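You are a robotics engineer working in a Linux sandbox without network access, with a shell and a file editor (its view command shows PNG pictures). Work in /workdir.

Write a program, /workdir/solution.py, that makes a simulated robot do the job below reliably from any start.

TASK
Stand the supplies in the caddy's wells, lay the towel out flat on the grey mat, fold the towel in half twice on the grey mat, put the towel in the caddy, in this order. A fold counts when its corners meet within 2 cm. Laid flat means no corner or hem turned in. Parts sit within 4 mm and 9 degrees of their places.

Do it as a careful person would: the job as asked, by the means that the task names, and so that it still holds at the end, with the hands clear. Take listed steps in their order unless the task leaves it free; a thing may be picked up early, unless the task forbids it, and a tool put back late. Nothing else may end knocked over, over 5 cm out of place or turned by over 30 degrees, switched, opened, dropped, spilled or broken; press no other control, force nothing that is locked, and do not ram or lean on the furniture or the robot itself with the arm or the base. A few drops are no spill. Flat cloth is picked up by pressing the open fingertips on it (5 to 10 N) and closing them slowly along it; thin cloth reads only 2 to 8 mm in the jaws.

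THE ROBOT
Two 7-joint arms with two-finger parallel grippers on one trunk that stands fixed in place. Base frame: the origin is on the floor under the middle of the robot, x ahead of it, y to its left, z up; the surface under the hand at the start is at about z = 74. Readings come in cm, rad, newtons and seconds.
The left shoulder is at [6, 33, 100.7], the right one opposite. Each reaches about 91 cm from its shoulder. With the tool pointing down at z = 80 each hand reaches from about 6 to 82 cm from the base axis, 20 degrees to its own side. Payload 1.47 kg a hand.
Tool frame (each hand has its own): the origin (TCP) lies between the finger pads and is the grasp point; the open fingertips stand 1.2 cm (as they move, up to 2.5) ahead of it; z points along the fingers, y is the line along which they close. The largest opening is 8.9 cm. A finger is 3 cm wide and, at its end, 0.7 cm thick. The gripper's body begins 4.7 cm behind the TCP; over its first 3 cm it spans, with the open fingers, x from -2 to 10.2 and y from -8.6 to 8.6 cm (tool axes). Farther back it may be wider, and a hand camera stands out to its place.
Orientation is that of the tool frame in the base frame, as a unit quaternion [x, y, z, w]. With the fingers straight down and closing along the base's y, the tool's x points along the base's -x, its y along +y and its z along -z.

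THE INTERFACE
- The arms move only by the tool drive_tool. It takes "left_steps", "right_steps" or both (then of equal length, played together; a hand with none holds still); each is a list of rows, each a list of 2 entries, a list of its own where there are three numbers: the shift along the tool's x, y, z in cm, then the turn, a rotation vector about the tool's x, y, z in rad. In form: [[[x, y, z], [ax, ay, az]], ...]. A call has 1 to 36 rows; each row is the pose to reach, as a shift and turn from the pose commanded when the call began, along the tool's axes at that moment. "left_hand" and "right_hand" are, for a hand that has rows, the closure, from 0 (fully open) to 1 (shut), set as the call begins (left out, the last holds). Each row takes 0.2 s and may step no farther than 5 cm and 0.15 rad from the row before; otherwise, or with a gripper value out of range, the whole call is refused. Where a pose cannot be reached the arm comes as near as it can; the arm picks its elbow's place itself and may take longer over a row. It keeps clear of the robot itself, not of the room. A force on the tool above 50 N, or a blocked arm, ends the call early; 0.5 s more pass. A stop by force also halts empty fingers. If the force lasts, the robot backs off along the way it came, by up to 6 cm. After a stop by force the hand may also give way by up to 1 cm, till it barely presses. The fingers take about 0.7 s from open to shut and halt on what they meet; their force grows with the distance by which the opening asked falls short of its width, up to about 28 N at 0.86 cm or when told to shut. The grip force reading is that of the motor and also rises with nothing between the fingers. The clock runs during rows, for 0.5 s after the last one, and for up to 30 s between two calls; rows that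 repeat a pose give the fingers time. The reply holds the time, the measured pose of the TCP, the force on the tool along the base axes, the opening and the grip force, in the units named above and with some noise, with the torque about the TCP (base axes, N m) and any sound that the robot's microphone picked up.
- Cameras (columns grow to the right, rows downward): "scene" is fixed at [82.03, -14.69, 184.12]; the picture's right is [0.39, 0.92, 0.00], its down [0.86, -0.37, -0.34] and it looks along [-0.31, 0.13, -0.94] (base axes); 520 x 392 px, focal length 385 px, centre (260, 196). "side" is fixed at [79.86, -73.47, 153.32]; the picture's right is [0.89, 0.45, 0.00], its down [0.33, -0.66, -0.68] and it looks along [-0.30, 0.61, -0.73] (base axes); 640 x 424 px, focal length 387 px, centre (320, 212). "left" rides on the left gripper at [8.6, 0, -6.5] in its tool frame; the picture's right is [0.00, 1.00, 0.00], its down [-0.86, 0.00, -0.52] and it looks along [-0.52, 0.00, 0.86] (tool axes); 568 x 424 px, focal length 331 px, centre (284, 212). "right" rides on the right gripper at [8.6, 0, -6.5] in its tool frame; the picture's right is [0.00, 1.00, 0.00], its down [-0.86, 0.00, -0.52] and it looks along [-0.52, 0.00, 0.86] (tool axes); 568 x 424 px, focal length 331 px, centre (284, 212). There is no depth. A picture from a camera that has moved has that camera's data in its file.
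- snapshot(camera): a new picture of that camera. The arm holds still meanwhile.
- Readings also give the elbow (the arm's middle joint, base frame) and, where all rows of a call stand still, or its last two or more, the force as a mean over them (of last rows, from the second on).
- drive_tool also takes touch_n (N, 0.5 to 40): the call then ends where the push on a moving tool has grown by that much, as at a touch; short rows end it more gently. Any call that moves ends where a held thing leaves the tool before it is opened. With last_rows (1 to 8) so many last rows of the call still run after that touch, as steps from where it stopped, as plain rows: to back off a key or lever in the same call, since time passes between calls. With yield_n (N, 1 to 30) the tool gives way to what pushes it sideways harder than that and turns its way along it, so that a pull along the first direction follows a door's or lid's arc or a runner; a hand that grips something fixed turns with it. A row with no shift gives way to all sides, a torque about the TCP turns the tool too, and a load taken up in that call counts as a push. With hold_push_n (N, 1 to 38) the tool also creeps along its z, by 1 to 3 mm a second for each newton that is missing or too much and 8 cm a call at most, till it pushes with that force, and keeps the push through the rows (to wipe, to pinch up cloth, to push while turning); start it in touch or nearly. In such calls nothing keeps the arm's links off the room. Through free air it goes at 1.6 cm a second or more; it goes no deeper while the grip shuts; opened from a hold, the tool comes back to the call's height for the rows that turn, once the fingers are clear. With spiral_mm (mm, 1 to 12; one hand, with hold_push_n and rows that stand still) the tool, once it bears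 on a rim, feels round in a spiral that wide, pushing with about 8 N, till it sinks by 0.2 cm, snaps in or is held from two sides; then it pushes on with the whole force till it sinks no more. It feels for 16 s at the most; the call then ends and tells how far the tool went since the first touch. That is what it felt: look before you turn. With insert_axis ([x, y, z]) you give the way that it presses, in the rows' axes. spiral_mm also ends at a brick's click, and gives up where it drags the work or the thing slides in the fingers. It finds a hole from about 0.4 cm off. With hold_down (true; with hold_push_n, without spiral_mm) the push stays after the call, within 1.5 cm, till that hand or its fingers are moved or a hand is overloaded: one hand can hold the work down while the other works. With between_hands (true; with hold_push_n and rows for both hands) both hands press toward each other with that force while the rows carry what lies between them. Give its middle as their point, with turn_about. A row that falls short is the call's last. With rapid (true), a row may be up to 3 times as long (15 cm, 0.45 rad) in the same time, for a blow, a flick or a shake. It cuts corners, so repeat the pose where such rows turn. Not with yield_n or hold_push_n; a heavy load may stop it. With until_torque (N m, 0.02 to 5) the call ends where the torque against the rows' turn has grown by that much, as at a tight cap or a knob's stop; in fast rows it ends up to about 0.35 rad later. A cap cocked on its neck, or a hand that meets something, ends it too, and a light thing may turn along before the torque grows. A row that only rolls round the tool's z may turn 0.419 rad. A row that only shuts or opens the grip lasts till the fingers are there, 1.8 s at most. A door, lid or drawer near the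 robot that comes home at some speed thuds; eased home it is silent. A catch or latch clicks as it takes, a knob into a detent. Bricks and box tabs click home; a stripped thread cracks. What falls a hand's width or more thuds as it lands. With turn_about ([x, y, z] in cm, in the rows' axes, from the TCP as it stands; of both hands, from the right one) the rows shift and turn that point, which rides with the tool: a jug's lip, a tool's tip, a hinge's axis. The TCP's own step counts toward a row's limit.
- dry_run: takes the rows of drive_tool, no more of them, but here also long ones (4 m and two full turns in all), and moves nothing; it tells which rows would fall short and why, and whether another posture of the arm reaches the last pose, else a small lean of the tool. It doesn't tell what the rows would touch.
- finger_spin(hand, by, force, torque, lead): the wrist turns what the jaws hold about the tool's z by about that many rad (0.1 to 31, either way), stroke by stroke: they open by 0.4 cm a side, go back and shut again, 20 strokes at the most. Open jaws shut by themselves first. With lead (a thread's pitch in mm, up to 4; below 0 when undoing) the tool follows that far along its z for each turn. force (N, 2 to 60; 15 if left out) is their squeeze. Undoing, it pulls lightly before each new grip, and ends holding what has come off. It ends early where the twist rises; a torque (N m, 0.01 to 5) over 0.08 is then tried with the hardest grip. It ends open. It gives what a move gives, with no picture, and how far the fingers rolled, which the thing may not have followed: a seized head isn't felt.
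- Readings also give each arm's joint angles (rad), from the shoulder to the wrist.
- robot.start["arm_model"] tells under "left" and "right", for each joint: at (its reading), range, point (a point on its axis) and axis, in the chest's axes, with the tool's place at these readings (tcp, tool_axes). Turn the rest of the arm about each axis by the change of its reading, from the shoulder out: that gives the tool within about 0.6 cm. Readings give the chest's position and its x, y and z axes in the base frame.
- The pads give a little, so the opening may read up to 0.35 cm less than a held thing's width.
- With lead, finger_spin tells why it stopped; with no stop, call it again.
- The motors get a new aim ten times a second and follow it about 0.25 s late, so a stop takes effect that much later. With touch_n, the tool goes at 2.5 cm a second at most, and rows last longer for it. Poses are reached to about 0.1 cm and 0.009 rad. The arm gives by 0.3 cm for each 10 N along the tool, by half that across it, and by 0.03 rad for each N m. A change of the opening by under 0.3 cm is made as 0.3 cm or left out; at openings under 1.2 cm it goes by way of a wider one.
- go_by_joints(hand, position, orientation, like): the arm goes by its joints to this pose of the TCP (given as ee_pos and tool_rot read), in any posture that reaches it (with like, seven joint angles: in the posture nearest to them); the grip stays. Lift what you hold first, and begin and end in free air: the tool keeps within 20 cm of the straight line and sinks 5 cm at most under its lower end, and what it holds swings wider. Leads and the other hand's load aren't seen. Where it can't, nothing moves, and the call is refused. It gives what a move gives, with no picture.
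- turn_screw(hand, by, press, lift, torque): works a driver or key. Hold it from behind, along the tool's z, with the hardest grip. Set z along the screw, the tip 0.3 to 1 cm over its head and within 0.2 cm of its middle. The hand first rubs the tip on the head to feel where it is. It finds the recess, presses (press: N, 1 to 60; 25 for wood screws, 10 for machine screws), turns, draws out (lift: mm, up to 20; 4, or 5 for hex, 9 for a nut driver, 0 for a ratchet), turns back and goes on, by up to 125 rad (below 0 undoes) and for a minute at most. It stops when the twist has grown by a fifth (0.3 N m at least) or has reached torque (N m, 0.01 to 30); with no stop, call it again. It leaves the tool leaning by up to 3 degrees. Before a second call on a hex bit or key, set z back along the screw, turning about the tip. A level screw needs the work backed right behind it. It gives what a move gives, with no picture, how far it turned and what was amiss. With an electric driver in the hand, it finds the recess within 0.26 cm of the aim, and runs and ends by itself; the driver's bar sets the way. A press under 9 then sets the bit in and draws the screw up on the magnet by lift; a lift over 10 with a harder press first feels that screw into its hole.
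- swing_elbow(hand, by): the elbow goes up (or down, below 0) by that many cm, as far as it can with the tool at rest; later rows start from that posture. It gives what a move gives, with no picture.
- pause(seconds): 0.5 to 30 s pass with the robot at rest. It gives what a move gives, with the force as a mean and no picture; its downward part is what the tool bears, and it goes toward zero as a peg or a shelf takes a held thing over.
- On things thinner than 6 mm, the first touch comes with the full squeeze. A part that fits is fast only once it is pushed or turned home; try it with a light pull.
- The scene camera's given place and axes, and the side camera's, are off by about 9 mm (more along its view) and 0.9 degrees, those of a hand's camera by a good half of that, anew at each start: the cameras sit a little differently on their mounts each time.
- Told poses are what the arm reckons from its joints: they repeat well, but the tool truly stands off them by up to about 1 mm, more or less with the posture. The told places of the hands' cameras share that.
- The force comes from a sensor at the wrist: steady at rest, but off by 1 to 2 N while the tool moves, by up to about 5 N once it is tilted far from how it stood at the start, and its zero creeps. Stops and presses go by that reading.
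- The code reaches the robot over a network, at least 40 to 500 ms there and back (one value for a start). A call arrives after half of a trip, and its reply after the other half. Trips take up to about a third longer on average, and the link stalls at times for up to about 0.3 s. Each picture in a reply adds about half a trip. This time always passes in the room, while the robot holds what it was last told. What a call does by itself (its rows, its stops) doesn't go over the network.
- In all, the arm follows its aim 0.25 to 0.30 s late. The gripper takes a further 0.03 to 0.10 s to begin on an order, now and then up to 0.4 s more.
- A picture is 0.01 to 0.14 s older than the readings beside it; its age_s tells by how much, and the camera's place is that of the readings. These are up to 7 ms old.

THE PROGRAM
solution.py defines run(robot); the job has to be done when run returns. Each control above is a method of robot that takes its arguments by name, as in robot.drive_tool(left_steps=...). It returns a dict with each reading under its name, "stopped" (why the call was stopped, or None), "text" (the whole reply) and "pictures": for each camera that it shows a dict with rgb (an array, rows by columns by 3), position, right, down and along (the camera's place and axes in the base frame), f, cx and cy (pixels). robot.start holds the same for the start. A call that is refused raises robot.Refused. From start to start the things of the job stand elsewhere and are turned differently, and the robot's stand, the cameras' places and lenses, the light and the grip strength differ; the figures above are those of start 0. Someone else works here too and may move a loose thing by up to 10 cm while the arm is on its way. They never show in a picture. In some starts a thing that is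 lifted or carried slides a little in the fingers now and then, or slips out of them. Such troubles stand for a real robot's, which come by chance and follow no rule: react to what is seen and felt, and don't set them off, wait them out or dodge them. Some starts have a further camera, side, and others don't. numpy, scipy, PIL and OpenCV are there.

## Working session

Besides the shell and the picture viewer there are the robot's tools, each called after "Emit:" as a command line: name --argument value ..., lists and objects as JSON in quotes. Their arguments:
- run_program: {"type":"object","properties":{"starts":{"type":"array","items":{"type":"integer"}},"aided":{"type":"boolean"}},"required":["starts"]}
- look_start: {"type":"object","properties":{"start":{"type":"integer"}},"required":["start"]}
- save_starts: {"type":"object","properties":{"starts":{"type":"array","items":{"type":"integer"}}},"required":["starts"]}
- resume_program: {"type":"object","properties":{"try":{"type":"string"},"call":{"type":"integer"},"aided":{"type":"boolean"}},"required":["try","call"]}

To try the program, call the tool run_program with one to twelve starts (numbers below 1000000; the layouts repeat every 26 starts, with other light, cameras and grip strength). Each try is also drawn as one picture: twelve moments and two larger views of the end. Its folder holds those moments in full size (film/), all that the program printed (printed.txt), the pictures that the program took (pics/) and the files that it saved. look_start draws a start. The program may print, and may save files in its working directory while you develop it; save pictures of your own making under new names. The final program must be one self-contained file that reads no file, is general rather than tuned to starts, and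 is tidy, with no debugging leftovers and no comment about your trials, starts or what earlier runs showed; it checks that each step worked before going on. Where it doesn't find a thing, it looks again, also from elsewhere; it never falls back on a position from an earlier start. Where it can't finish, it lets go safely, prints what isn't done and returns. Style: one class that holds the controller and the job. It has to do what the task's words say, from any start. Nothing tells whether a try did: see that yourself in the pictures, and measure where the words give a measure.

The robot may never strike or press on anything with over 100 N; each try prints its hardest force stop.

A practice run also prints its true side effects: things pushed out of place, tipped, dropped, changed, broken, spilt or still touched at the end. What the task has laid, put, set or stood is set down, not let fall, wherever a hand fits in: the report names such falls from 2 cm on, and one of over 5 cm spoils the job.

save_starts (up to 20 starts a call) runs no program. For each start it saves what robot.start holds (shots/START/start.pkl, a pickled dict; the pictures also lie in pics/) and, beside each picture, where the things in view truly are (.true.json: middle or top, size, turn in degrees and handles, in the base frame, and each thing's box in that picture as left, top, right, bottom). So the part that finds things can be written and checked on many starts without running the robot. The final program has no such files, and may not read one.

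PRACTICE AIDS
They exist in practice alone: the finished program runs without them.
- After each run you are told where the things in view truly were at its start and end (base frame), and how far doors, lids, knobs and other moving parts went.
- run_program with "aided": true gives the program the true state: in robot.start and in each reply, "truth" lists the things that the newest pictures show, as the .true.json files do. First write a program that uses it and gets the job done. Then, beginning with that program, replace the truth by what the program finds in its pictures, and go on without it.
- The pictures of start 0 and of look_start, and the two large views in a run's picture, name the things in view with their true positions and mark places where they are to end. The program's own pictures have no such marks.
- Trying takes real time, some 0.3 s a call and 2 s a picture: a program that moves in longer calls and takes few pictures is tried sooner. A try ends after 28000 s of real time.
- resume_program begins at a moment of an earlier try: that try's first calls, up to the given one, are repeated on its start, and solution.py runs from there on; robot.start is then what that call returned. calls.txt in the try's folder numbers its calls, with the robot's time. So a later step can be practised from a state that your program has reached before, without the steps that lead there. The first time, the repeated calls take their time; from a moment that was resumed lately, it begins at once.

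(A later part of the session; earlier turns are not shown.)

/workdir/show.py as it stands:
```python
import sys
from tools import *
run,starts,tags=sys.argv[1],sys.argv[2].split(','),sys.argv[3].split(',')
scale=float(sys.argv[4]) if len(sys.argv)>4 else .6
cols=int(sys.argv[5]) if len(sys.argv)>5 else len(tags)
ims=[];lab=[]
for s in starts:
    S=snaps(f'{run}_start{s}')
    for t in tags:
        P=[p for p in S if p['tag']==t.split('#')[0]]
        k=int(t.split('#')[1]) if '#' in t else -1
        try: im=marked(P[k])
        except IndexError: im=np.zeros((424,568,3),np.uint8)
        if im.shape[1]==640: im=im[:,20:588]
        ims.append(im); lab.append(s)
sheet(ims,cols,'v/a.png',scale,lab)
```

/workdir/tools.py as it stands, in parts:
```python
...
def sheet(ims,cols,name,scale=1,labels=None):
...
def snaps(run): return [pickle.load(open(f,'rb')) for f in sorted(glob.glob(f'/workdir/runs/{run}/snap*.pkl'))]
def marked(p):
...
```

Emit:
run_program --starts '[0,3,7,9,1,14,5,4,20,25,6,17]' --aided true

```text
start 0: the program ran to its end; ended at 479 s after 210 calls; force stops 0; side effects: none; picture: runs/012_start0/film.png
truly, at the start (base frame, cm): receiver battery middle [64.0, 25.1, 76.8], turned 75.0 degrees; shaft oiler middle [28.4, 35.4, 78.1], turned 17.0 degrees; spares case middle [64.1, 32.2, 76.3], turned 20.0 degrees; grease pot middle [38.4, 31.7, 76.3], turned -125.0 degrees; cell tester middle [39.4, 38.0, 77.2], turned 135.0 degrees; towel middle [72.2, 8.9, 76.3], its own corners [[72.8, 16.6, 74.3], [65.0, 8.6, 74.4], [67.0, -4.0, 74.5], [77.6, 17.6, 76.1]], 23% lying open; grey mat top [49.0, -24.2, 74.0], turned 90.0 degrees; caddy top [39.5, 10.4, 74.4], turned 90.0 degrees; pond caddy middle [39.5, 13.8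, 75.5], turned -90.0 degrees; knurled nut middle [33.5, 51.0, 74.9], turned -90.0 degrees; scrap tray middle [50.5, 51.0, 75.5], turned -90.0 degrees; chipped propeller middle [33.5, 58.0, 75.3], turned -90.0 degrees
truly, at the end (base frame, cm): receiver battery middle [64.0, 25.1, 76.8], turned 75.0 degrees; shaft oiler middle [28.4, 35.4, 78.1], turned 17.0 degrees; spares case middle [64.1, 32.2, 76.3], turned 20.0 degrees; grease pot middle [38.4, 31.7, 76.3], turned -125.0 degrees; cell tester middle [39.4, 38.0, 77.2], turned 135.0 degrees; towel middle [41.5, 10.7, 75.9], its own corners [[31.4, 17.9, 74.7], [30.5, 17.4, 75.5], [48.5, 20.9, 77.8], [30.1, 14.4, 74.7]], 28% lying open; grey mat top [49.0, -24.2, 74.0], turned 90.0 degrees; caddy top [39.5, 10.4, 74.4], turned 90.0 degrees; pond caddy middle [39.5, 13.8, 75.5], turned -90.0 degrees; knurled nut middle [33.5, 51.0, 74.9], turned -90.0 degrees; chipped propeller middle [33.5, 58.0, 75.3], turned -90.0 degrees; scrap tray middle [50.5, 51.0, 75.5], turned -90.0 degrees; knurled nut middle [33.5, 65.0, 74.9], turned -90.0 degrees; spinner nut middle [33.5, 71.0, 75.2], turned -90.0 degrees
0 ['D0.78', 'D0.53', 'D0.57', 'D0.91', 'L0.96'] [-14.5 -19.    1.2  16.2 -20.8   0.3  14.3  18.2   0.3 -13.4  19.8   0.3]
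f1 (7, 1, 4, 3) [-1.7  0.7  1.9  1.7  0.4] [1.5 2.  0.2 4.6 0.2]
f2 (10, 1.6, 4.5, 3.5) 0.59 [ 3.5 -0.4  0.3] [-2.1  1.4  2.3]
stow (2, 6, 7) 1.43 1 [-8.1  7.5  0.7 -9.   7.   1.5  9.  10.5  3.8 -9.4  4.   0.7]

start 3: the program ran to its end; ended at 227 s after 99 calls; force stops 0; side effects: none; picture: runs/012_start3/film.png
truly, at the start (base frame, cm): receiver battery middle [68.0, 26.0, 76.8], turned 37.0 degrees; shaft oiler middle [28.8, 32.8, 78.1], turned -5.0 degrees; spares case middle [60.2, 26.7, 76.3], turned 13.0 degrees; grease pot middle [34.9, 33.8, 76.3], turned 33.0 degrees; cell tester middle [55.5, 31.6, 77.2], turned -177.0 degrees; towel middle [73.0, 11.2, 76.3], its own corners [[76.7, 17.7, 74.3], [66.3, 13.9, 74.4], [63.4, 1.2, 74.5], [81.3, 17.3, 76.4]], 23% lying open; grey mat top [49.0, -24.2, 74.0], turned 90.0 degrees; caddy top [39.5, 10.4, 74.4], turned 90.0 degrees; pond caddy middle [39.5, 13.8, 75.5], turned -90.0 degrees; knurled nut middle [33.5, 51.0, 74.9], turned -90.0 degrees; scrap tray middle [50.5, 51.0, 75.5], turned -90.0 degrees
truly, at the end (base frame, cm): receiver battery middle [68.0, 26.0, 76.8], turned 37.0 degrees; shaft oiler middle [28.8, 32.8, 78.1], turned -5.0 degrees; spares case middle [60.2, 26.7, 76.3], turned 13.0 degrees; grease pot middle [34.9, 33.8, 76.3], turned 33.0 degrees; cell tester middle [55.5, 31.6, 77.2], turned -177.0 degrees; towel middle [42.2, 10.0, 75.9], its own corners [[42.5, 19.7, 75.3], [33.7, 17.4, 74.7], [31.4, 17.6, 74.7], [33.3, 16.9, 76.3]], 27% lying open; grey mat top [49.0, -24.2, 74.0], turned 90.0 degrees; caddy top [39.5, 10.4, 74.4], turned 90.0 degrees; pond caddy middle [39.5, 13.8, 75.5], turned -90.0 degrees; knurled nut middle [33.5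, 51.0, 74.9], turned -90.0 degrees; chipped propeller middle [33.5, 58.0, 75.3], turned -90.0 degrees; scrap tray middle [50.5, 51.0, 75.5], turned -90.0 degrees; knurled nut middle [33.5, 65.0, 74.9], turned -90.0 degrees
0 ['D1.0', 'L0.99'] [ 16.6  21.3   0.5 -14.6  21.1   0.3 -14.5 -17.5   0.6  16.2 -18.3   0.3]
f1 (7, 1, 4, 3) [ 0.1 -0.5  1.4  3.1  0. ] [1.  0.5 0.5 4.1 0. ]
f2 (10, 1.6, 4.5, 3.5) 0.6 [0.3 0.5 0.6] [-1.3 -2.1  2.7]
stow (2, 6, 7) 1.53 1 [ 3.   9.3  1.3 -5.8  7.   0.7 -8.1  7.2  0.7 -6.2  6.5  2.3]

start 7: the program ran to its end; ended at 206 s after 101 calls; force stops 0; side effects: none; picture: runs/012_start7/film.png
truly, at the start (base frame, cm): receiver battery middle [57.0, 22.2, 76.8], turned -72.0 degrees; shaft oiler middle [34.0, 35.7, 78.1], turned -135.0 degrees; spares case middle [58.0, 32.8, 76.3], turned 22.0 degrees; grease pot middle [43.8, 34.8, 76.3], turned -130.0 degrees; cell tester middle [67.5, 32.3, 77.2], turned -138.0 degrees; towel middle [63.7, 4.8, 76.4], its own corners [[64.8, 12.0, 74.3], [56.4, 5.0, 74.4], [58.0, -8.3, 74.3], [69.1, 13.3, 77.1]], 24% lying open; grey mat top [49.0, -24.2, 74.0], turned 90.0 degrees; caddy top [39.5, 10.4, 74.4], turned 90.0 degrees; pond caddy middle [39.5, 13.8, 75.5], turned -90.0 degrees; knurled nut middle [33.5, 51.0, 74.9], turned -90.0 degrees; scrap tray middle [50.5, 51.0, 75.5], turned -90.0 degrees; chipped propeller middle [33.5, 58.0, 75.3], turned -90.0 degrees
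truly, at the end (base frame, cm): receiver battery middle [57.0, 22.2, 76.8], turned -72.0 degrees; shaft oiler middle [34.0, 35.7, 78.1], turned -135.0 degrees; spares case middle [58.0, 32.8, 76.3], turned 22.0 degrees; grease pot middle [43.8, 34.8, 76.3], turned -130.0 degrees; cell tester middle [67.5, 32.3, 77.2], turned -138.0 degrees; towel middle [39.7, 10.0, 75.7], its own corners [[30.1, 16.4, 74.7], [29.3, 17.0, 75.1], [30.3, 17.0, 75.9], [32.0, 18.6, 77.1]], 28% lying open; grey mat top [49.0, -24.2, 74.0], turned 90.0 degrees; caddy top [39.5, 10.4, 74.4], turned 90.0 degrees; pond caddy middle [39.5, 13.8, 75.5], turned -90.0 degrees; knurled nut middle [33.5, 51.0, 74.9], turned -90.0 degrees; chipped propeller middle [33.5, 58.0, 75.3], turned -90.0 degrees; scrap tray middle [50.5, 51.0, 75.5], turned -90.0 degrees; knurled nut middle [33.5, 65.0, 74.9], turned -90.0 degrees
1 ['D1.0', 'L0.98'] [ 15.7  20.6   0.7 -15.7  20.4   1.6 -16.6 -17.5   0.7  14.9 -19.1   0.3]
f1 (7, 0.8, 3, 2.3) [-0.1 -0.1  0.5  2.2  0. ] [-0.9  0.1  0.7  1.7  0.3]
f2 (10, 2, 5.5, 4.5) 0.92 [-0.8  0.4  0.5] [ 0.2 -1.4  2.4]
stow (2.5, 6.5, 10) 1.08 1 [ -9.4   6.    0.7 -10.2   6.6   1.1  -9.2   6.6   1.9  -7.5   8.2   3.1]

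start 9: the program ran to its end; ended at 233 s after 99 calls; force stops 0; side effects: none; picture: runs/012_start9/film.png
truly, at the start (base frame, cm): receiver battery middle [52.9, 34.2, 76.8], turned 76.0 degrees; shaft oiler middle [32.2, 34.0, 78.1], turned -173.0 degrees; spares case middle [65.9, 34.5, 76.3], turned 146.0 degrees; grease pot middle [43.2, 35.3, 76.3], turned -96.0 degrees; cell tester middle [65.8, 25.4, 77.2], turned -43.0 degrees; towel middle [63.2, 8.2, 76.3], its own corners [[65.1, 15.5, 74.3], [56.0, 9.0, 74.4], [57.0, -4.5, 74.4], [69.4, 16.1, 76.4]], 23% lying open; grey mat top [49.0, -24.2, 74.0], turned 90.0 degrees; caddy top [39.5, 10.4, 74.4], turned 90.0 degrees; pond caddy middle [39.5, 13.8, 75.5], turned -90.0 degrees; knurled nut middle [33.5, 51.0, 74.9], turned -90.0 degrees; scrap tray middle [50.5, 51.0, 75.5], turned -90.0 degrees
truly, at the end (base frame, cm): receiver battery middle [52.9, 34.2, 76.8], turned 76.0 degrees; shaft oiler middle [32.2, 34.0, 78.1], turned -173.0 degrees; spares case middle [65.9, 34.5, 76.3], turned 146.0 degrees; grease pot middle [43.2, 35.3, 76.3], turned -96.0 degrees; cell tester middle [65.8, 25.4, 77.2], turned -43.0 degrees; towel middle [42.7, 10.9, 75.9], its own corners [[31.3, 17.3, 74.7], [30.2, 17.4, 75.1], [30.8, 15.2, 77.6], [50.2, 18.5, 78.0]], 30% lying open; grey mat top [49.0, -24.2, 74.0], turned 90.0 degrees; caddy top [39.5, 10.4, 74.4], turned 90.0 degrees; pond caddy middle [39.5, 13.8, 75.5], turned -90.0 degrees; knurled nut middle [33.5, 51.0, 74.9], turned -90.0 degrees; chipped propeller middle [33.5, 58.0, 75.3], turned -90.0 degrees; scrap tray middle [50.5, 51.0, 75.5], turned -90.0 degrees; knurled nut middle [33.5, 65.0, 74.9], turned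 -90.0 degrees
1 ['D1.0', 'L0.99'] [ 13.6  20.8   0.3 -17.4  19.    1.3 -15.7 -18.8   0.3  16.  -18.8   0.3]
f1 (7, 0.8, 3, 2.3) [-0.1 -0.1  0.6  2.3  0. ] [-0.7  0.   0.7  1.8  0.1]
f2 (10, 2, 5.5, 4.5) 1.36 [-1.4 -0.6  0.6] [  2.8 -13.9   1.8]
stow (2.5, 6.5, 10) 0.85 1 [-8.2  6.9  0.7 -9.3  7.   1.1 -8.7  4.8  3.6 10.7  8.1  4. ]

start 1: the program ran to its end; ended at 265 s after 120 calls; force stops 0; side effects: none; picture: runs/012_start1/film.png
truly, at the start (base frame, cm): receiver battery middle [60.5, 32.3, 76.8], turned -85.0 degrees; shaft oiler middle [35.2, 39.1, 78.1], turned -74.0 degrees; spares case middle [61.9, 38.7, 76.3], turned -8.0 degrees; grease pot middle [75.1, 31.0, 76.3], turned -99.0 degrees; cell tester middle [70.9, 36.9, 77.2], turned -9.0 degrees; towel middle [72.4, 15.0, 76.4], its own corners [[72.1, 23.0, 74.4], [65.9, 15.5, 74.8], [69.3, 2.2, 74.4], [78.0, 24.0, 76.2]], 22% lying open; grey mat top [54.0, -19.2, 74.0], turned 90.0 degrees; caddy top [44.5, 15.4, 74.4], turned 90.0 degrees; pond caddy middle [44.5, 18.8, 75.5], turned -90.0 degrees; scrap tray middle [55.5, 56.0, 75.5], turned -90.0 degrees; knurled nut middle [38.5, 56.0, 74.9], turned -90.0 degrees; chipped propeller middle [38.5, 63.0, 75.3], turned -90.0 degrees
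truly, at the end (base frame, cm): receiver battery middle [60.5, 32.3, 76.8], turned -85.0 degrees; shaft oiler middle [35.2, 39.1, 78.1], turned -74.0 degrees; spares case middle [61.9, 38.7, 76.3], turned -8.0 degrees; grease pot middle [75.1, 31.0, 76.3], turned -99.0 degrees; cell tester middle [70.9, 36.9, 77.2], turned -9.0 degrees; towel middle [45.4, 15.0, 75.9], its own corners [[44.5, 10.2, 74.7], [34.3, 20.5, 74.7], [35.8, 22.0, 75.1], [36.6, 22.3, 75.6]], 26% lying open; grey mat top [54.0, -19.2, 74.0], turned 90.0 degrees; caddy top [44.5, 15.3, 74.4], turned 90.0 degrees; pond caddy middle [44.5, 18.7, 75.5], turned -90.0 degrees; knurled nut middle [38.5, 56.0, 74.9], turned -90.0 degrees; scrap tray middle [55.5, 56.0, 75.5], turned -90.0 degrees
2 ['D0.99', 'L0.92', 'L1.0'] [ 17.7  19.9   0.3 -14.   20.1   1.1 -14.4 -18.7   0.5  16.7 -19.8   0.4]
f1 (8.5, 1, 4, 3) [-0.5 -0.3  0.6  2.5  0. ] [0.1 0.  0.6 3.3 0.1]
f2 (12, 2, 5, 4) 1.15 [-0.1  0.4  0.6] [-1.5 -0.8  1.8]
stow (2, 5.5, 7) 1.32 1 [  0.   -5.2   0.7 -10.2   5.1   0.7  -8.7   6.6   1.1  -7.9   6.9   1.6]

start 14: the program ran to its end; ended at 475 s after 186 calls; force stops 0; side effects: none; picture: runs/012_start14/film.png
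truly, at the start (base frame, cm): receiver battery middle [39.9, 29.8, 76.8], turned 80.0 degrees; shaft oiler middle [34.3, 27.9, 78.1], turned -37.0 degrees; spares case middle [63.1, 26.0, 76.3], turned 52.0 degrees; grease pot middle [54.1, 27.1, 76.3], turned 168.0 degrees; cell tester middle [73.8, 23.0, 77.2], turned -68.0 degrees; towel middle [66.8, 7.4, 76.4], its own corners [[68.0, 14.7, 74.3], [59.5, 7.6, 74.4], [60.8, -5.1, 74.4], [72.8, 15.9, 76.4]], 23% lying open; grey mat top [54.0, -29.2, 74.0], turned 90.0 degrees; caddy top [44.5, 5.4, 74.4], turned 90.0 degrees; pond caddy middle [44.5, 8.8, 75.5], turned -90.0 degrees; knurled nut middle [38.5, 46.0, 74.9], turned -90.0 degrees; chipped propeller middle [38.5, 53.0, 75.3], turned -90.0 degrees; scrap tray middle [55.5, 46.0, 75.5], turned -90.0 degrees
truly, at the end (base frame, cm): receiver battery middle [39.9, 29.8, 76.8], turned 80.0 degrees; shaft oiler middle [34.3, 27.9, 78.1], turned -37.0 degrees; spares case middle [63.1, 26.0, 76.3], turned 52.0 degrees; grease pot middle [54.1, 27.1, 76.3], turned 168.0 degrees; cell tester middle [73.8, 23.0, 77.2], turned -68.0 degrees; towel middle [51.7, -28.7, 74.3], its own corners [[67.8, -9.2, 74.4], [36.2, -9.1, 74.3], [36.3, -48.6, 74.3], [67.9, -48.3, 74.5]], 100% lying open; grey mat top [54.0, -29.2, 74.0], turned 90.0 degrees; caddy top [44.5, 5.4, 74.4], turned 90.0 degrees; knurled nut middle [38.5, 46.0, 74.9], turned -90.0 degrees; chipped propeller middle [38.5, 53.0, 75.3], turned -90.0 degrees; knurled nut middle [38.5, 60.0, 74.9], turned -90.0 degrees; scrap tray middle [55.5, 46.0, 75.5], turned -90.0 degrees; spinner nut middle [38.5, 66.0, 75.2], turned -90.0 degrees
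['D0.79', 'D0.71', 'D1.0', 'D1.0', 'D1.0']

start 5: the program ran to its end; ended at 369 s after 175 calls; force stops 1, the hardest at 50 N; side effects: none; picture: runs/012_start5/film.png
truly, at the start (base frame, cm): receiver battery middle [66.0, 37.4, 76.8], turned -122.0 degrees; shaft oiler middle [55.4, 36.6, 78.1], turned -3.0 degrees; spares case middle [75.8, 36.1, 76.3], turned -61.0 degrees; grease pot middle [38.9, 42.7, 76.3], turned -134.0 degrees; cell tester middle [58.3, 46.6, 77.2], turned -137.0 degrees; towel middle [66.3, 13.8, 76.4], its own corners [[70.7, 19.5, 74.3], [59.7, 17.2, 74.4], [55.3, 4.7, 74.6], [74.3, 19.0, 75.9]], 23% lying open; grey mat top [49.0, -14.2, 74.0], turned 90.0 degrees; caddy top [39.5, 20.4, 74.4], turned 90.0 degrees; pond caddy middle [39.5, 23.8, 75.5], turned -90.0 degrees; knurled nut middle [33.5, 61.0, 74.9], turned -90.0 degrees; scrap tray middle [50.5, 61.0, 75.5], turned -90.0 degrees
truly, at the end (base frame, cm): receiver battery middle [66.0, 37.4, 76.8], turned -122.0 degrees; shaft oiler middle [55.4, 36.6, 78.1], turned -3.0 degrees; spares case middle [75.8, 36.1, 76.3], turned -61.0 degrees; grease pot middle [38.9, 42.7, 76.3], turned -134.0 degrees; cell tester middle [58.3, 46.6, 77.2], turned -137.0 degrees; towel middle [46.8, 14.8, 76.0], its own corners [[63.5, 8.9, 74.7], [62.9, 8.3, 74.3], [35.8, 28.2, 75.3], [31.3, 27.3, 74.8]], 39% lying open; grey mat top [49.0, -14.2, 74.0], turned 90.0 degrees; caddy top [39.5, 20.4, 74.4], turned 90.0 degrees; pond caddy middle [39.5, 23.8, 75.5], turned -90.0 degrees; knurled nut middle [33.5, 61.0, 74.9], turned -90.0 degrees; scrap tray middle [50.5, 61.0, 75.5], turned -90.0 degrees
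2 ['D0.93', 'D0.54', 'D1.0', 'L1.0'] [-15.7  19.9   0.3  15.3  21.8   0.3  17.1 -17.8   0.5 -14.5 -18.5   1. ]
f1 (8.5, 1, 4, 3) [-1.2  0.4  0.6  2.   0.1] [-1.1  0.7  0.5  2.1  0.1]
f2 (12, 2, 5, 4) 1.12 [0.2 1.6 0.9] [ 0.6 -0.4  1.4]
stow (2, 5.5, 7) 0.55 1 [ 24.  -11.5   0.7  23.4 -12.1   0.3  -3.7   7.8   1.3  -8.2   6.9   0.8]

start 4: the program ran to its end; ended at 202 s after 109 calls; force stops 0; side effects: none; picture: runs/012_start4/film.png
truly, at the start (base frame, cm): receiver battery middle [51.9, 15.3, 76.8], turned 88.0 degrees; shaft oiler middle [34.5, 15.3, 78.1], turned -85.0 degrees; spares case middle [60.3, 6.3, 76.3], turned 66.0 degrees; grease pot middle [45.4, 13.5, 76.3], turned -109.0 degrees; cell tester middle [67.3, 11.6, 77.2], turned -161.0 degrees; towel middle [65.1, -12.9, 76.4], its own corners [[68.7, -5.7, 74.3], [58.6, -10.6, 74.4], [56.5, -23.7, 74.4], [71.7, -6.3, 76.7]], 22% lying open; grey mat top [49.0, -44.2, 74.0], turned 90.0 degrees; caddy top [39.5, -9.6, 74.4], turned 90.0 degrees; propeller nozzle middle [36.5, 64.0, 75.8], turned -90.0 degrees; spinner nut middle [33.5, 51.0, 75.2], turned -90.0 degrees; knurled nut middle [33.5, 45.0, 74.9], turned -90.0 degrees; chipped propeller middle [33.5, 38.0, 75.3], turned -90.0 degrees; pond caddy middle [39.5, -6.2, 75.5], turned -90.0 degrees; knurled nut middle [33.5, 31.0, 74.9], turned -90.0 degrees; scrap tray middle [50.5, 31.0, 75.5], turned -90.0 degrees; leaflet middle [75.4, 48.0, 87.3], turned -90.0 degrees
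truly, at the end (base frame, cm): receiver battery middle [51.9, 15.3, 76.8], turned 88.0 degrees; shaft oiler middle [34.5, 15.3, 78.1], turned -85.0 degrees; spares case middle [60.3, 6.3, 76.3], turned 66.0 degrees; grease pot middle [45.4, 13.5, 76.3], turned -109.0 degrees; cell tester middle [67.3, 11.6, 77.2], turned -161.0 degrees; towel middle [45.8, -48.2, 75.3], its own corners [[65.9, -64.9, 77.2], [40.0, -50.4, 75.7], [26.0, -36.1, 74.5], [34.6, -42.1, 76.4]], 37% lying open; grey mat top [49.0, -44.2, 74.0], turned 90.0 degrees; caddy top [39.5, -9.6, 74.4], turned 90.0 degrees; pond caddy middle [39.5, -6.2, 75.5], turned -90.0 degrees
['D0.99', 'D0.37', 'D0.37', 'D0.37', 'D0.37']

start 20: the program ran to its end; ended at 208 s after 109 calls; force stops 1, the hardest at 64 N; side effects: none; picture: runs/012_start20/film.png
truly, at the start (base frame, cm): receiver battery middle [62.4, 5.2, 76.8], turned 92.0 degrees; shaft oiler middle [29.1, 2.7, 78.1], turned -62.0 degrees; spares case middle [55.0, 3.0, 76.3], turned -164.0 degrees; grease pot middle [39.8, 5.1, 76.3], turned 91.0 degrees; cell tester middle [46.9, 2.3, 77.2], turned 133.0 degrees; towel middle [68.8, -21.1, 76.4], its own corners [[70.8, -13.6, 74.3], [61.6, -20.3, 74.5], [61.8, -33.4, 74.6], [75.1, -13.4, 76.4]], 22% lying open; grey mat top [49.0, -54.2, 74.0], turned 90.0 degrees; caddy top [39.5, -19.6, 74.4], turned 90.0 degrees; pond caddy middle [39.5, -16.2, 75.5], turned -90.0 degrees; scrap tray middle [50.5, 21.0, 75.5], turned -90.0 degrees; knurled nut middle [33.5, 21.0, 74.9], turned -90.0 degrees; chipped propeller middle [33.5, 28.0, 75.3], turned -90.0 degrees
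truly, at the end (base frame, cm): receiver battery middle [62.4, 5.2, 76.8], turned 92.0 degrees; shaft oiler middle [29.1, 2.7, 78.1], turned -62.0 degrees; spares case middle [55.0, 3.0, 76.3], turned -164.0 degrees; grease pot middle [39.8, 5.1, 76.3], turned 91.0 degrees; cell tester middle [46.9, 2.3, 77.2], turned 133.0 degrees; towel middle [47.5, -18.6, 76.7], its own corners [[43.6, -17.8, 74.5], [41.9, -7.1, 79.2], [40.5, -31.1, 74.3], [51.2, -17.4, 78.4]], 23% lying open; grey mat top [49.0, -54.2, 74.0], turned 90.0 degrees; caddy top [33.2, -18.2, 75.3], turned -180.0 degrees; pond caddy middle [29.7, -18.2, 76.1], turned 0.0 degrees; chipped propeller middle [33.5, 28.0, 75.3], turned -90.0 degrees; knurled nut middle [33.5, 21.0, 74.9], turned -90.0 degrees; scrap tray middle [50.5, 21.0, 75.5], turned -90.0 degrees
2 ['D1.0', 'L0.99'] [  4.6  24.4   1.8 -25.6  24.1   2.4 -25.2 -14.5   0.3   6.6 -14.2   0.3]
f1 (8.5, 1, 4, 3) [ 0.1 -1.1  2.2  3.  -0.1] [-28.9   8.7   0.  -25.5   0. ]
f2 (12, 2, 5, 4) 0.55 [-27.1  -8.   -1.5] [ -9.4 -14.7   1.4]
stow (2, 5.5, 7) 1.16 1 [  4.1   1.8   0.5   2.4  12.5   5.2   1.  -11.5   0.3  11.7   2.2   4.4]

start 25: the program ran to its end; ended at 595 s after 194 calls; force stops 0; side effects: none; picture: runs/012_start25/film.png
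truly, at the start (base frame, cm): receiver battery middle [48.6, 0.6, 76.8], turned 14.0 degrees; shaft oiler middle [37.5, 3.7, 78.1], turned -2.0 degrees; spares case middle [66.7, -1.1, 76.3], turned 2.0 degrees; grease pot middle [79.6, -7.2, 76.3], turned -75.0 degrees; cell tester middle [33.1, -1.5, 77.2], turned -175.0 degrees; towel middle [73.2, -25.7, 76.4], its own corners [[74.4, -18.1, 74.3], [66.1, -25.5, 74.4], [66.8, -38.0, 74.5], [79.1, -17.0, 76.7]], 23% lying open; grey mat top [54.0, -59.2, 74.0], turned 90.0 degrees; caddy top [44.5, -24.6, 74.4], turned 90.0 degrees; propeller nozzle middle [41.5, 49.0, 75.8], turned -90.0 degrees; spinner nut middle [38.5, 36.0, 75.2], turned -90.0 degrees; knurled nut middle [38.5, 30.0, 74.9], turned -90.0 degrees; pond caddy middle [44.5, -21.2, 75.5], turned -90.0 degrees; chipped propeller middle [38.5, 23.0, 75.3], turned -90.0 degrees
truly, at the end (base frame, cm): receiver battery middle [48.6, 0.6, 76.8], turned 14.0 degrees; shaft oiler middle [37.5, 3.7, 78.1], turned -2.0 degrees; spares case middle [66.7, -1.1, 76.3], turned 2.0 degrees; grease pot middle [79.6, -7.2, 76.3], turned -75.0 degrees; cell tester middle [33.1, -1.5, 77.2], turned -175.0 degrees; towel middle [38.1, -53.4, 76.2], its own corners [[47.2, -53.4, 74.6], [32.4, -44.5, 76.3], [32.9, -43.0, 76.0], [39.8, -51.1, 78.7]], 25% lying open; grey mat top [54.0, -59.2, 74.0], turned 90.0 degrees; caddy top [44.5, -24.6, 74.4], turned 90.0 degrees; propeller nozzle middle [41.5, 49.0, 75.8], turned -90.0 degrees; spinner nut middle [38.5, 36.0, 75.2], turned -90.0 degrees; knurled nut middle [38.5, 30.0, 74.9], turned -90.0 degrees; chipped propeller middle [38.5, 23.0, 75.3], turned -90.0 degrees; knurled nut middle [38.5, 16.0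, 74.9], turned -90.0 degrees
['D0.26', 'D0.19', 'D0.37', 'D0.18', 'D0.25']

start 6: the program ran to its end; ended at 364 s after 175 calls; force stops 1, the hardest at 50 N; side effects: none; picture: runs/012_start6/film.png
truly, at the start (base frame, cm): receiver battery middle [61.1, 63.7, 76.8], turned 93.0 degrees; shaft oiler middle [29.2, 62.3, 78.1], turned 75.0 degrees; spares case middle [67.1, 55.6, 76.3], turned 89.0 degrees; grease pot middle [47.3, 63.9, 76.3], turned 146.0 degrees; cell tester middle [24.2, 64.7, 77.2], turned 109.0 degrees; towel middle [64.2, 38.4, 76.3], its own corners [[65.7, 46.1, 74.3], [57.0, 38.9, 74.4], [58.0, 26.4, 74.4], [70.5, 46.6, 76.8]], 23% lying open; grey mat top [49.0, 5.8, 74.0], turned 90.0 degrees; caddy top [39.5, 40.4, 74.4], turned 90.0 degrees; teal t-shirt middle [47.6, -28.2, 76.6], its own corners (two of the hem, then the upper outer ends) [[42.5, -38.5, 74.2], [40.8, -21.2, 74.7], [46.5, -24.1, 74.1], [47.2, -32.8, 74.1]], the middle of its top edge [48.9, -21.3, 75.1], 22% lying open; knurled nut middle [33.5, 81.0, 74.9], turned -90.0 degrees; chipped propeller middle [33.5, 88.0, 75.3], turned -90.0 degrees
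truly, at the end (base frame, cm): receiver battery middle [61.1, 63.7, 76.8], turned 93.0 degrees; shaft oiler middle [29.2, 62.3, 78.1], turned 75.0 degrees; spares case middle [67.1, 55.6, 76.3], turned 89.0 degrees; grease pot middle [47.3, 63.9, 76.3], turned 146.0 degrees; cell tester middle [24.2, 64.7, 77.2], turned 109.0 degrees; towel middle [40.3, 39.9, 75.7], its own corners [[30.7, 32.7, 75.9], [32.7, 32.5, 77.3], [30.0, 32.6, 74.7], [29.5, 33.9, 75.3]], 26% lying open; grey mat top [49.0, 5.8, 74.0], turned 90.0 degrees; caddy top [39.5, 40.4, 74.4], turned 90.0 degrees; pond caddy middle [39.5, 43.8, 75.5], turned -90.0 degrees; folded teal t-shirt middle [45.0, -54.7, 77.1], turned -89.0 degrees; teal t-shirt middle [47.6, -28.2, 76.6], its own corners (two of the hem, then the upper outer ends) [[42.5, -38.5, 74.2], [40.8, -21.2, 74.7], [46.5, -24.1, 74.1], [47.2, -32.8, 74.1]], the middle of its top edge [49.0, -21.2, 75.0], 22% lying open; folded teal t-shirt middle [46.0, -54.3, 75.0], turned -91.0 degrees
0 ['D0.83', 'D0.94', 'D1.0', 'L0.98'] [-13.7  19.    1.2  17.1  20.7   0.3  17.6 -18.6   0.5 -13.  -20.    0.5]
f1 (7, 1, 4, 3) [-1.   0.6  0.6  2.2  0.2] [0.  0.1 0.9 3.2 0.2]
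f2 (10, 1.6, 4.5, 3.5) 0.45 [0.8 0.6 0.6] [-0.7  3.5  2.6]
stow (2, 6, 7) 1.41 1 [ -8.8  -7.7   1.9  -6.8  -7.9   3.3  -9.5  -7.8   0.7 -10.   -6.5   1.3]

start 17: the program ran to its end; ended at 397 s after 173 calls; force stops 0; side effects: none; picture: runs/012_start17/film.png
truly, at the start (base frame, cm): receiver battery middle [34.8, 77.3, 76.8], turned -58.0 degrees; shaft oiler middle [25.4, 77.6, 78.1], turned 58.0 degrees; spares case middle [27.4, 84.1, 76.3], turned -122.0 degrees; grease pot middle [44.6, 78.5, 76.3], turned 81.0 degrees; cell tester middle [76.6, 65.1, 77.2], turned -142.0 degrees; towel middle [71.1, 51.2, 76.3], its own corners [[68.9, 59.3, 74.3], [64.1, 48.9, 74.4], [70.7, 37.2, 74.4], [74.1, 61.2, 76.2]], 23% lying open; grey mat top [49.0, 20.8, 74.0], turned 90.0 degrees; caddy top [39.5, 55.4, 74.4], turned 90.0 degrees; teal t-shirt middle [47.6, -13.2, 76.6], its own corners (two of the hem, then the upper outer ends) [[42.5, -23.5, 74.2], [40.8, -6.2, 74.7], [46.5, -9.1, 74.1], [47.2, -17.8, 74.1]], the middle of its top edge [48.9, -6.3, 75.1], 22% lying open
truly, at the end (base frame, cm): receiver battery middle [34.8, 77.3, 76.8], turned -58.0 degrees; shaft oiler middle [25.4, 77.6, 78.1], turned 58.0 degrees; spares case middle [27.4, 84.1, 76.3], turned -122.0 degrees; grease pot middle [44.6, 78.5, 76.3], turned 81.0 degrees; cell tester middle [76.6, 65.1, 77.2], turned -142.0 degrees; towel middle [40.9, 57.1, 75.8], its own corners [[30.6, 51.0, 75.7], [33.0, 49.1, 77.2], [30.3, 52.4, 75.5], [31.1, 51.8, 75.4]], 27% lying open; grey mat top [49.0, 20.8, 74.0], turned 90.0 degrees; caddy top [39.5, 55.4, 74.4], turned 90.0 degrees; pond caddy middle [39.5, 58.8, 75.5], turned -90.0 degrees; folded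 teal t-shirt middle [45.0, -39.7, 77.1], turned -89.0 degrees; folded teal t-shirt middle [46.0, -39.3, 75.0], turned -91.0 degrees
1 ['D0.59', 'D0.58', 'D1.0', 'L0.99'] [-16.4  16.9   0.4  15.   19.2   0.3  17.7 -20.1   0.3 -14.  -21.1   0.5]
f1 (7, 0.8, 3, 2.3) [-1.2  0.1  1.   1.4  0.2] [-1.3 -0.4  0.7  1.5  0.4]
f2 (10, 2, 5.5, 4.5) 0.57 [-0.1 -0.1  0.6] [-1.   2.9  3. ]
stow (2.5, 6.5, 10) 0.95 1 [-8.9 -4.4  1.7 -6.5 -6.3  3.2 -9.2 -3.   1.5 -8.4 -3.6  1.4]
```

```bash
cd /workdir; python3 show.py 012 3,7,9,1,6 "laid2,mid,fold2,hang,stowed" .6
```

```text
(no output)
```

View /workdir/v/a.png

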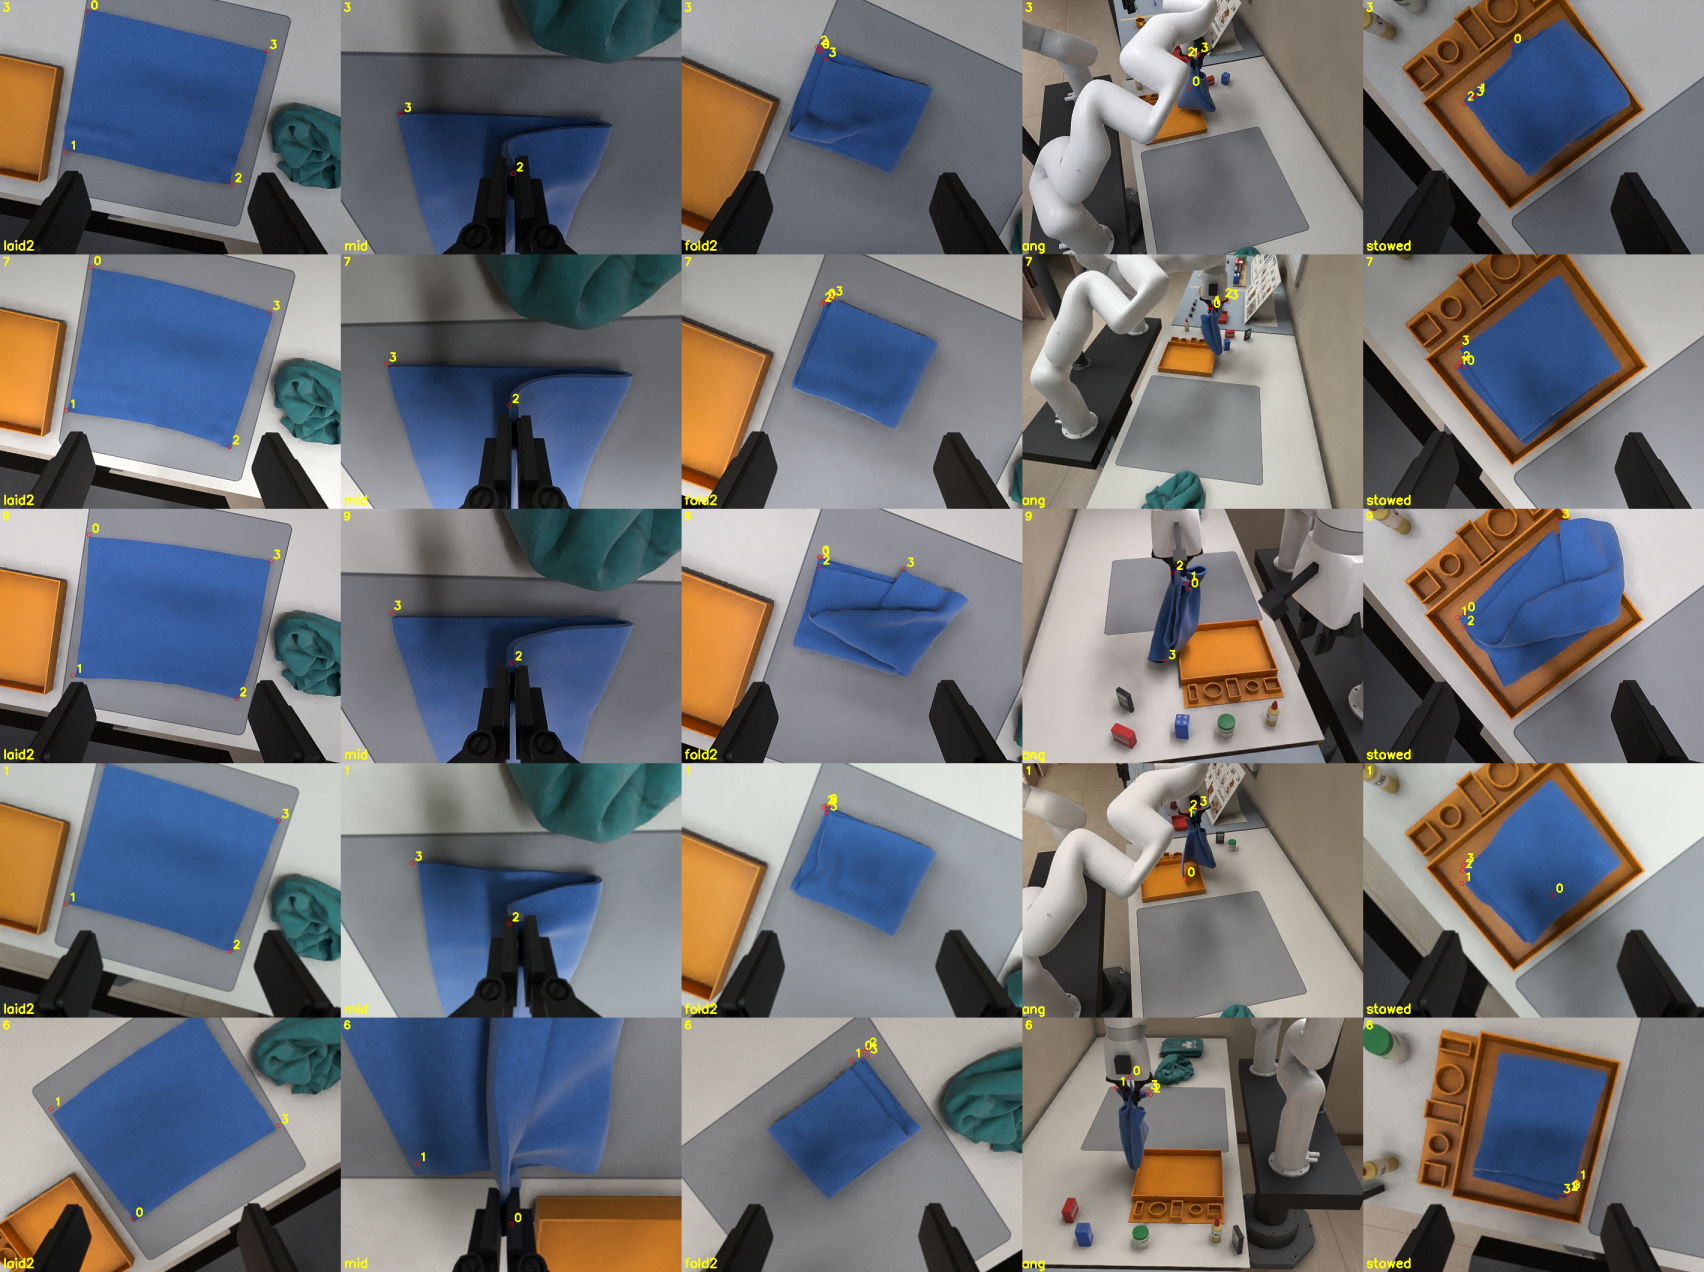

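```bash
cd /workdir; for s in 0 14 5 4 25 17 6; do echo == $s; grep -E "^(PINCH|LENGTH|EDGE|SHORT|HELD|SNAP.*laid)" runs/012_start$s/log.txt | awk '{ if ($1=="PINCH") printf "P%s%s:%s/%s ",substr($2,1,1),$4,$6,$NF; else if ($1=="SHORT") printf "SHORT "; else if ($1=="SNAP") print "=>",$NF; else printf "%s %.0f ",$1,$2 }' ; done; python3 - <<'EOF'
from tools import *
ims=[];lab=[]
for s,ks in [(0,(0,1,2)),(14,(0,1)),(5,(1,)),(17,(0,1)),(6,(0,)),(25,(0,))]:
    S=snaps(f'012_start{s}'); L=[i for i,p in enumerate(S) if p['tag']=='laid']
    for k in ks:
        for j in (L[k]-2,L[k]-1,L[k]): ims.append(marked(S[j])); lab.append(f'{s}.{k}')
sheet(ims,6,'v/a.png',.5,lab)
EOF
```

```text
== 0
Pr2:0.0/0.1 Pr2:0.92/0.1 LENGTH 45 Pl0:0.24/0.1 EDGE 31 Pr1:0.4/0.1 HELD 28 => 0.78}
Pr2:0.24/0.1 LENGTH 50 Pl0:0.29/0.1 EDGE 36 Pr3:0.35/0.1 HELD 35 => 0.53}
Pr0:0.24/0.1 LENGTH 46 Pl2:0.29/0.1 EDGE 28 Pr1:0.4/0.1 HELD 28 => 0.57}
Pr1:0.4/0.1 LENGTH 40 Pl2:0.35/0.1 EDGE 38 Pr1:0.29/0.1 HELD 35 => 0.91}
Pl3:0.29/0.1 Pr0:0.35/0.1 HELD 38 => 0.96}
Pl3:0.29/0.1 Pr0:0.44/0.1 Pr1:0.59/0.1 Pr3:1.43/0.1 == 14
Pr2:0.33/0.1 LENGTH 47 Pl0:0.29/0.1 EDGE 32 Pr3:0.44/0.1 HELD 32 => 0.79}
Pr1:0.29/0.1 LENGTH 49 Pl3:0.36/0.1 EDGE 25 Pr2:0.29/0.1 HELD 25 => 0.71}
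Pr2:0.23/0.1 LENGTH 50 Pl0:0.29/0.1 EDGE 38 Pr3:0.36/0.1 HELD 36 => 1.0}
Pr0:0.29/0.1 LENGTH 49 Pl2:0.29/0.1 EDGE 37 Pr1:0.36/0.1 HELD 36 => 1.0}
Pr2:0.29/0.1 LENGTH 49 Pl0:0.29/0.1 EDGE 35 Pr3:0.23/0.1 HELD 37 => 1.0}
== 5
Pr2:0.4/0.1 LENGTH 46 Pl0:0.29/0.1 EDGE 35 Pr3:0.36/0.1 HELD 36 => 0.93}
Pr3:0.4/0.1 LENGTH 49 Pl1:0.36/0.1 EDGE 34 Pr2:0.29/0.1 HELD 36 => 0.54}
Pr3:0.32/0.1 LENGTH 49 Pl1:0.43/0.1 EDGE 37 Pr2:0.24/0.1 HELD 35 => 1.0}
Pl0:0.4/0.1 Pr3:0.24/0.1 HELD 39 => 1.0}
Pl0:0.36/0.1 Pr3:0.29/0.1 Pr3:1.12/0.1 Pr0:0.55/0.1 == 4
Pr2:0.35/0.1 LENGTH 46 Pl0:0.27/0.1 EDGE 36 Pr3:0.32/0.1 HELD 37 => 0.99}
Pr0:0.27/0.1 LENGTH 47 SHORT SHORT Pl2:0.0/0.16 SHORT SHORT Pl2:0.0/0.16 SHORT SHORT Pl2:0.0/0.14 SHORT => 0.37}
SHORT SHORT Pr3:0.0/0.1 SHORT SHORT Pr3:0.0/0.1 SHORT SHORT Pr3:0.0/0.0 => 0.37}
SHORT SHORT Pr3:0.0/0.1 SHORT SHORT Pr3:0.0/0.1 SHORT SHORT Pr3:0.0/0.0 => 0.37}
SHORT SHORT Pr3:0.0/0.1 SHORT SHORT Pr3:0.0/0.1 SHORT SHORT Pr3:0.0/0.0 => 0.37}
== 25
Pr2:0.45/0.1 LENGTH 43 LENGTH 44 LENGTH 44 Pl0:0.0/0.99 Pl0:0.0/0.99 Pl0:0.0/0.97 => 0.26}
Pr2:0.63/0.1 LENGTH 44 LENGTH 45 LENGTH 45 Pl0:0.0/0.98 Pl0:0.0/0.98 Pl0:0.0/0.97 => 0.19}
Pr3:0.0/0.1 Pr3:0.84/0.1 LENGTH 40 LENGTH 40 LENGTH 41 SHORT Pl1:0.0/1.0 SHORT Pl1:0.0/1.0 SHORT Pl1:0.0/0.99 => 0.37}
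Pr3:0.33/0.1 LENGTH 49 LENGTH 49 LENGTH 49 Pl1:0.0/0.66 Pl1:0.0/0.68 Pl1:0.0/0.8 => 0.18}
Pr0:0.36/0.1 LENGTH 34 LENGTH 36 LENGTH 36 SHORT SHORT Pl2:0.0/1.0 SHORT SHORT Pl2:0.0/1.0 SHORT SHORT Pl2:0.0/1.0 => 0.25}
== 17
Pl2:0.46/0.1 LENGTH 41 Pr0:0.27/0.1 EDGE 36 Pl3:0.3/0.1 HELD 37 => 0.59}
Pl0:0.23/0.1 LENGTH 50 Pr2:0.27/0.1 EDGE 36 Pl1:0.34/0.1 HELD 35 => 0.58}
Pl0:0.27/0.1 LENGTH 48 Pr2:0.23/0.1 EDGE 37 Pl1:0.34/0.1 HELD 36 => 1.0}
Pr3:0.27/0.1 Pl0:0.42/0.1 HELD 36 => 0.99}
Pr3:0.27/0.1 Pl0:0.27/0.1 Pl0:0.57/0.1 Pl3:0.95/0.1 == 6
Pl2:0.39/0.1 LENGTH 37 Pr0:0.33/0.1 EDGE 39 Pl3:0.27/0.23 HELD 37 => 0.83}
Pl2:0.27/0.1 LENGTH 50 Pr0:0.27/0.1 EDGE 37 Pl3:0.39/0.1 HELD 36 => 0.94}
Pl0:0.33/0.16 LENGTH 47 Pr2:0.24/0.1 EDGE 35 Pl1:0.39/0.1 HELD 36 => 1.0}
Pr3:0.27/0.1 Pl0:0.33/0.1 HELD 38 => 0.98}
Pr3:0.27/0.1 Pl0:0.39/0.1 Pl1:0.45/0.1 Pl3:1.41/0.1 
```

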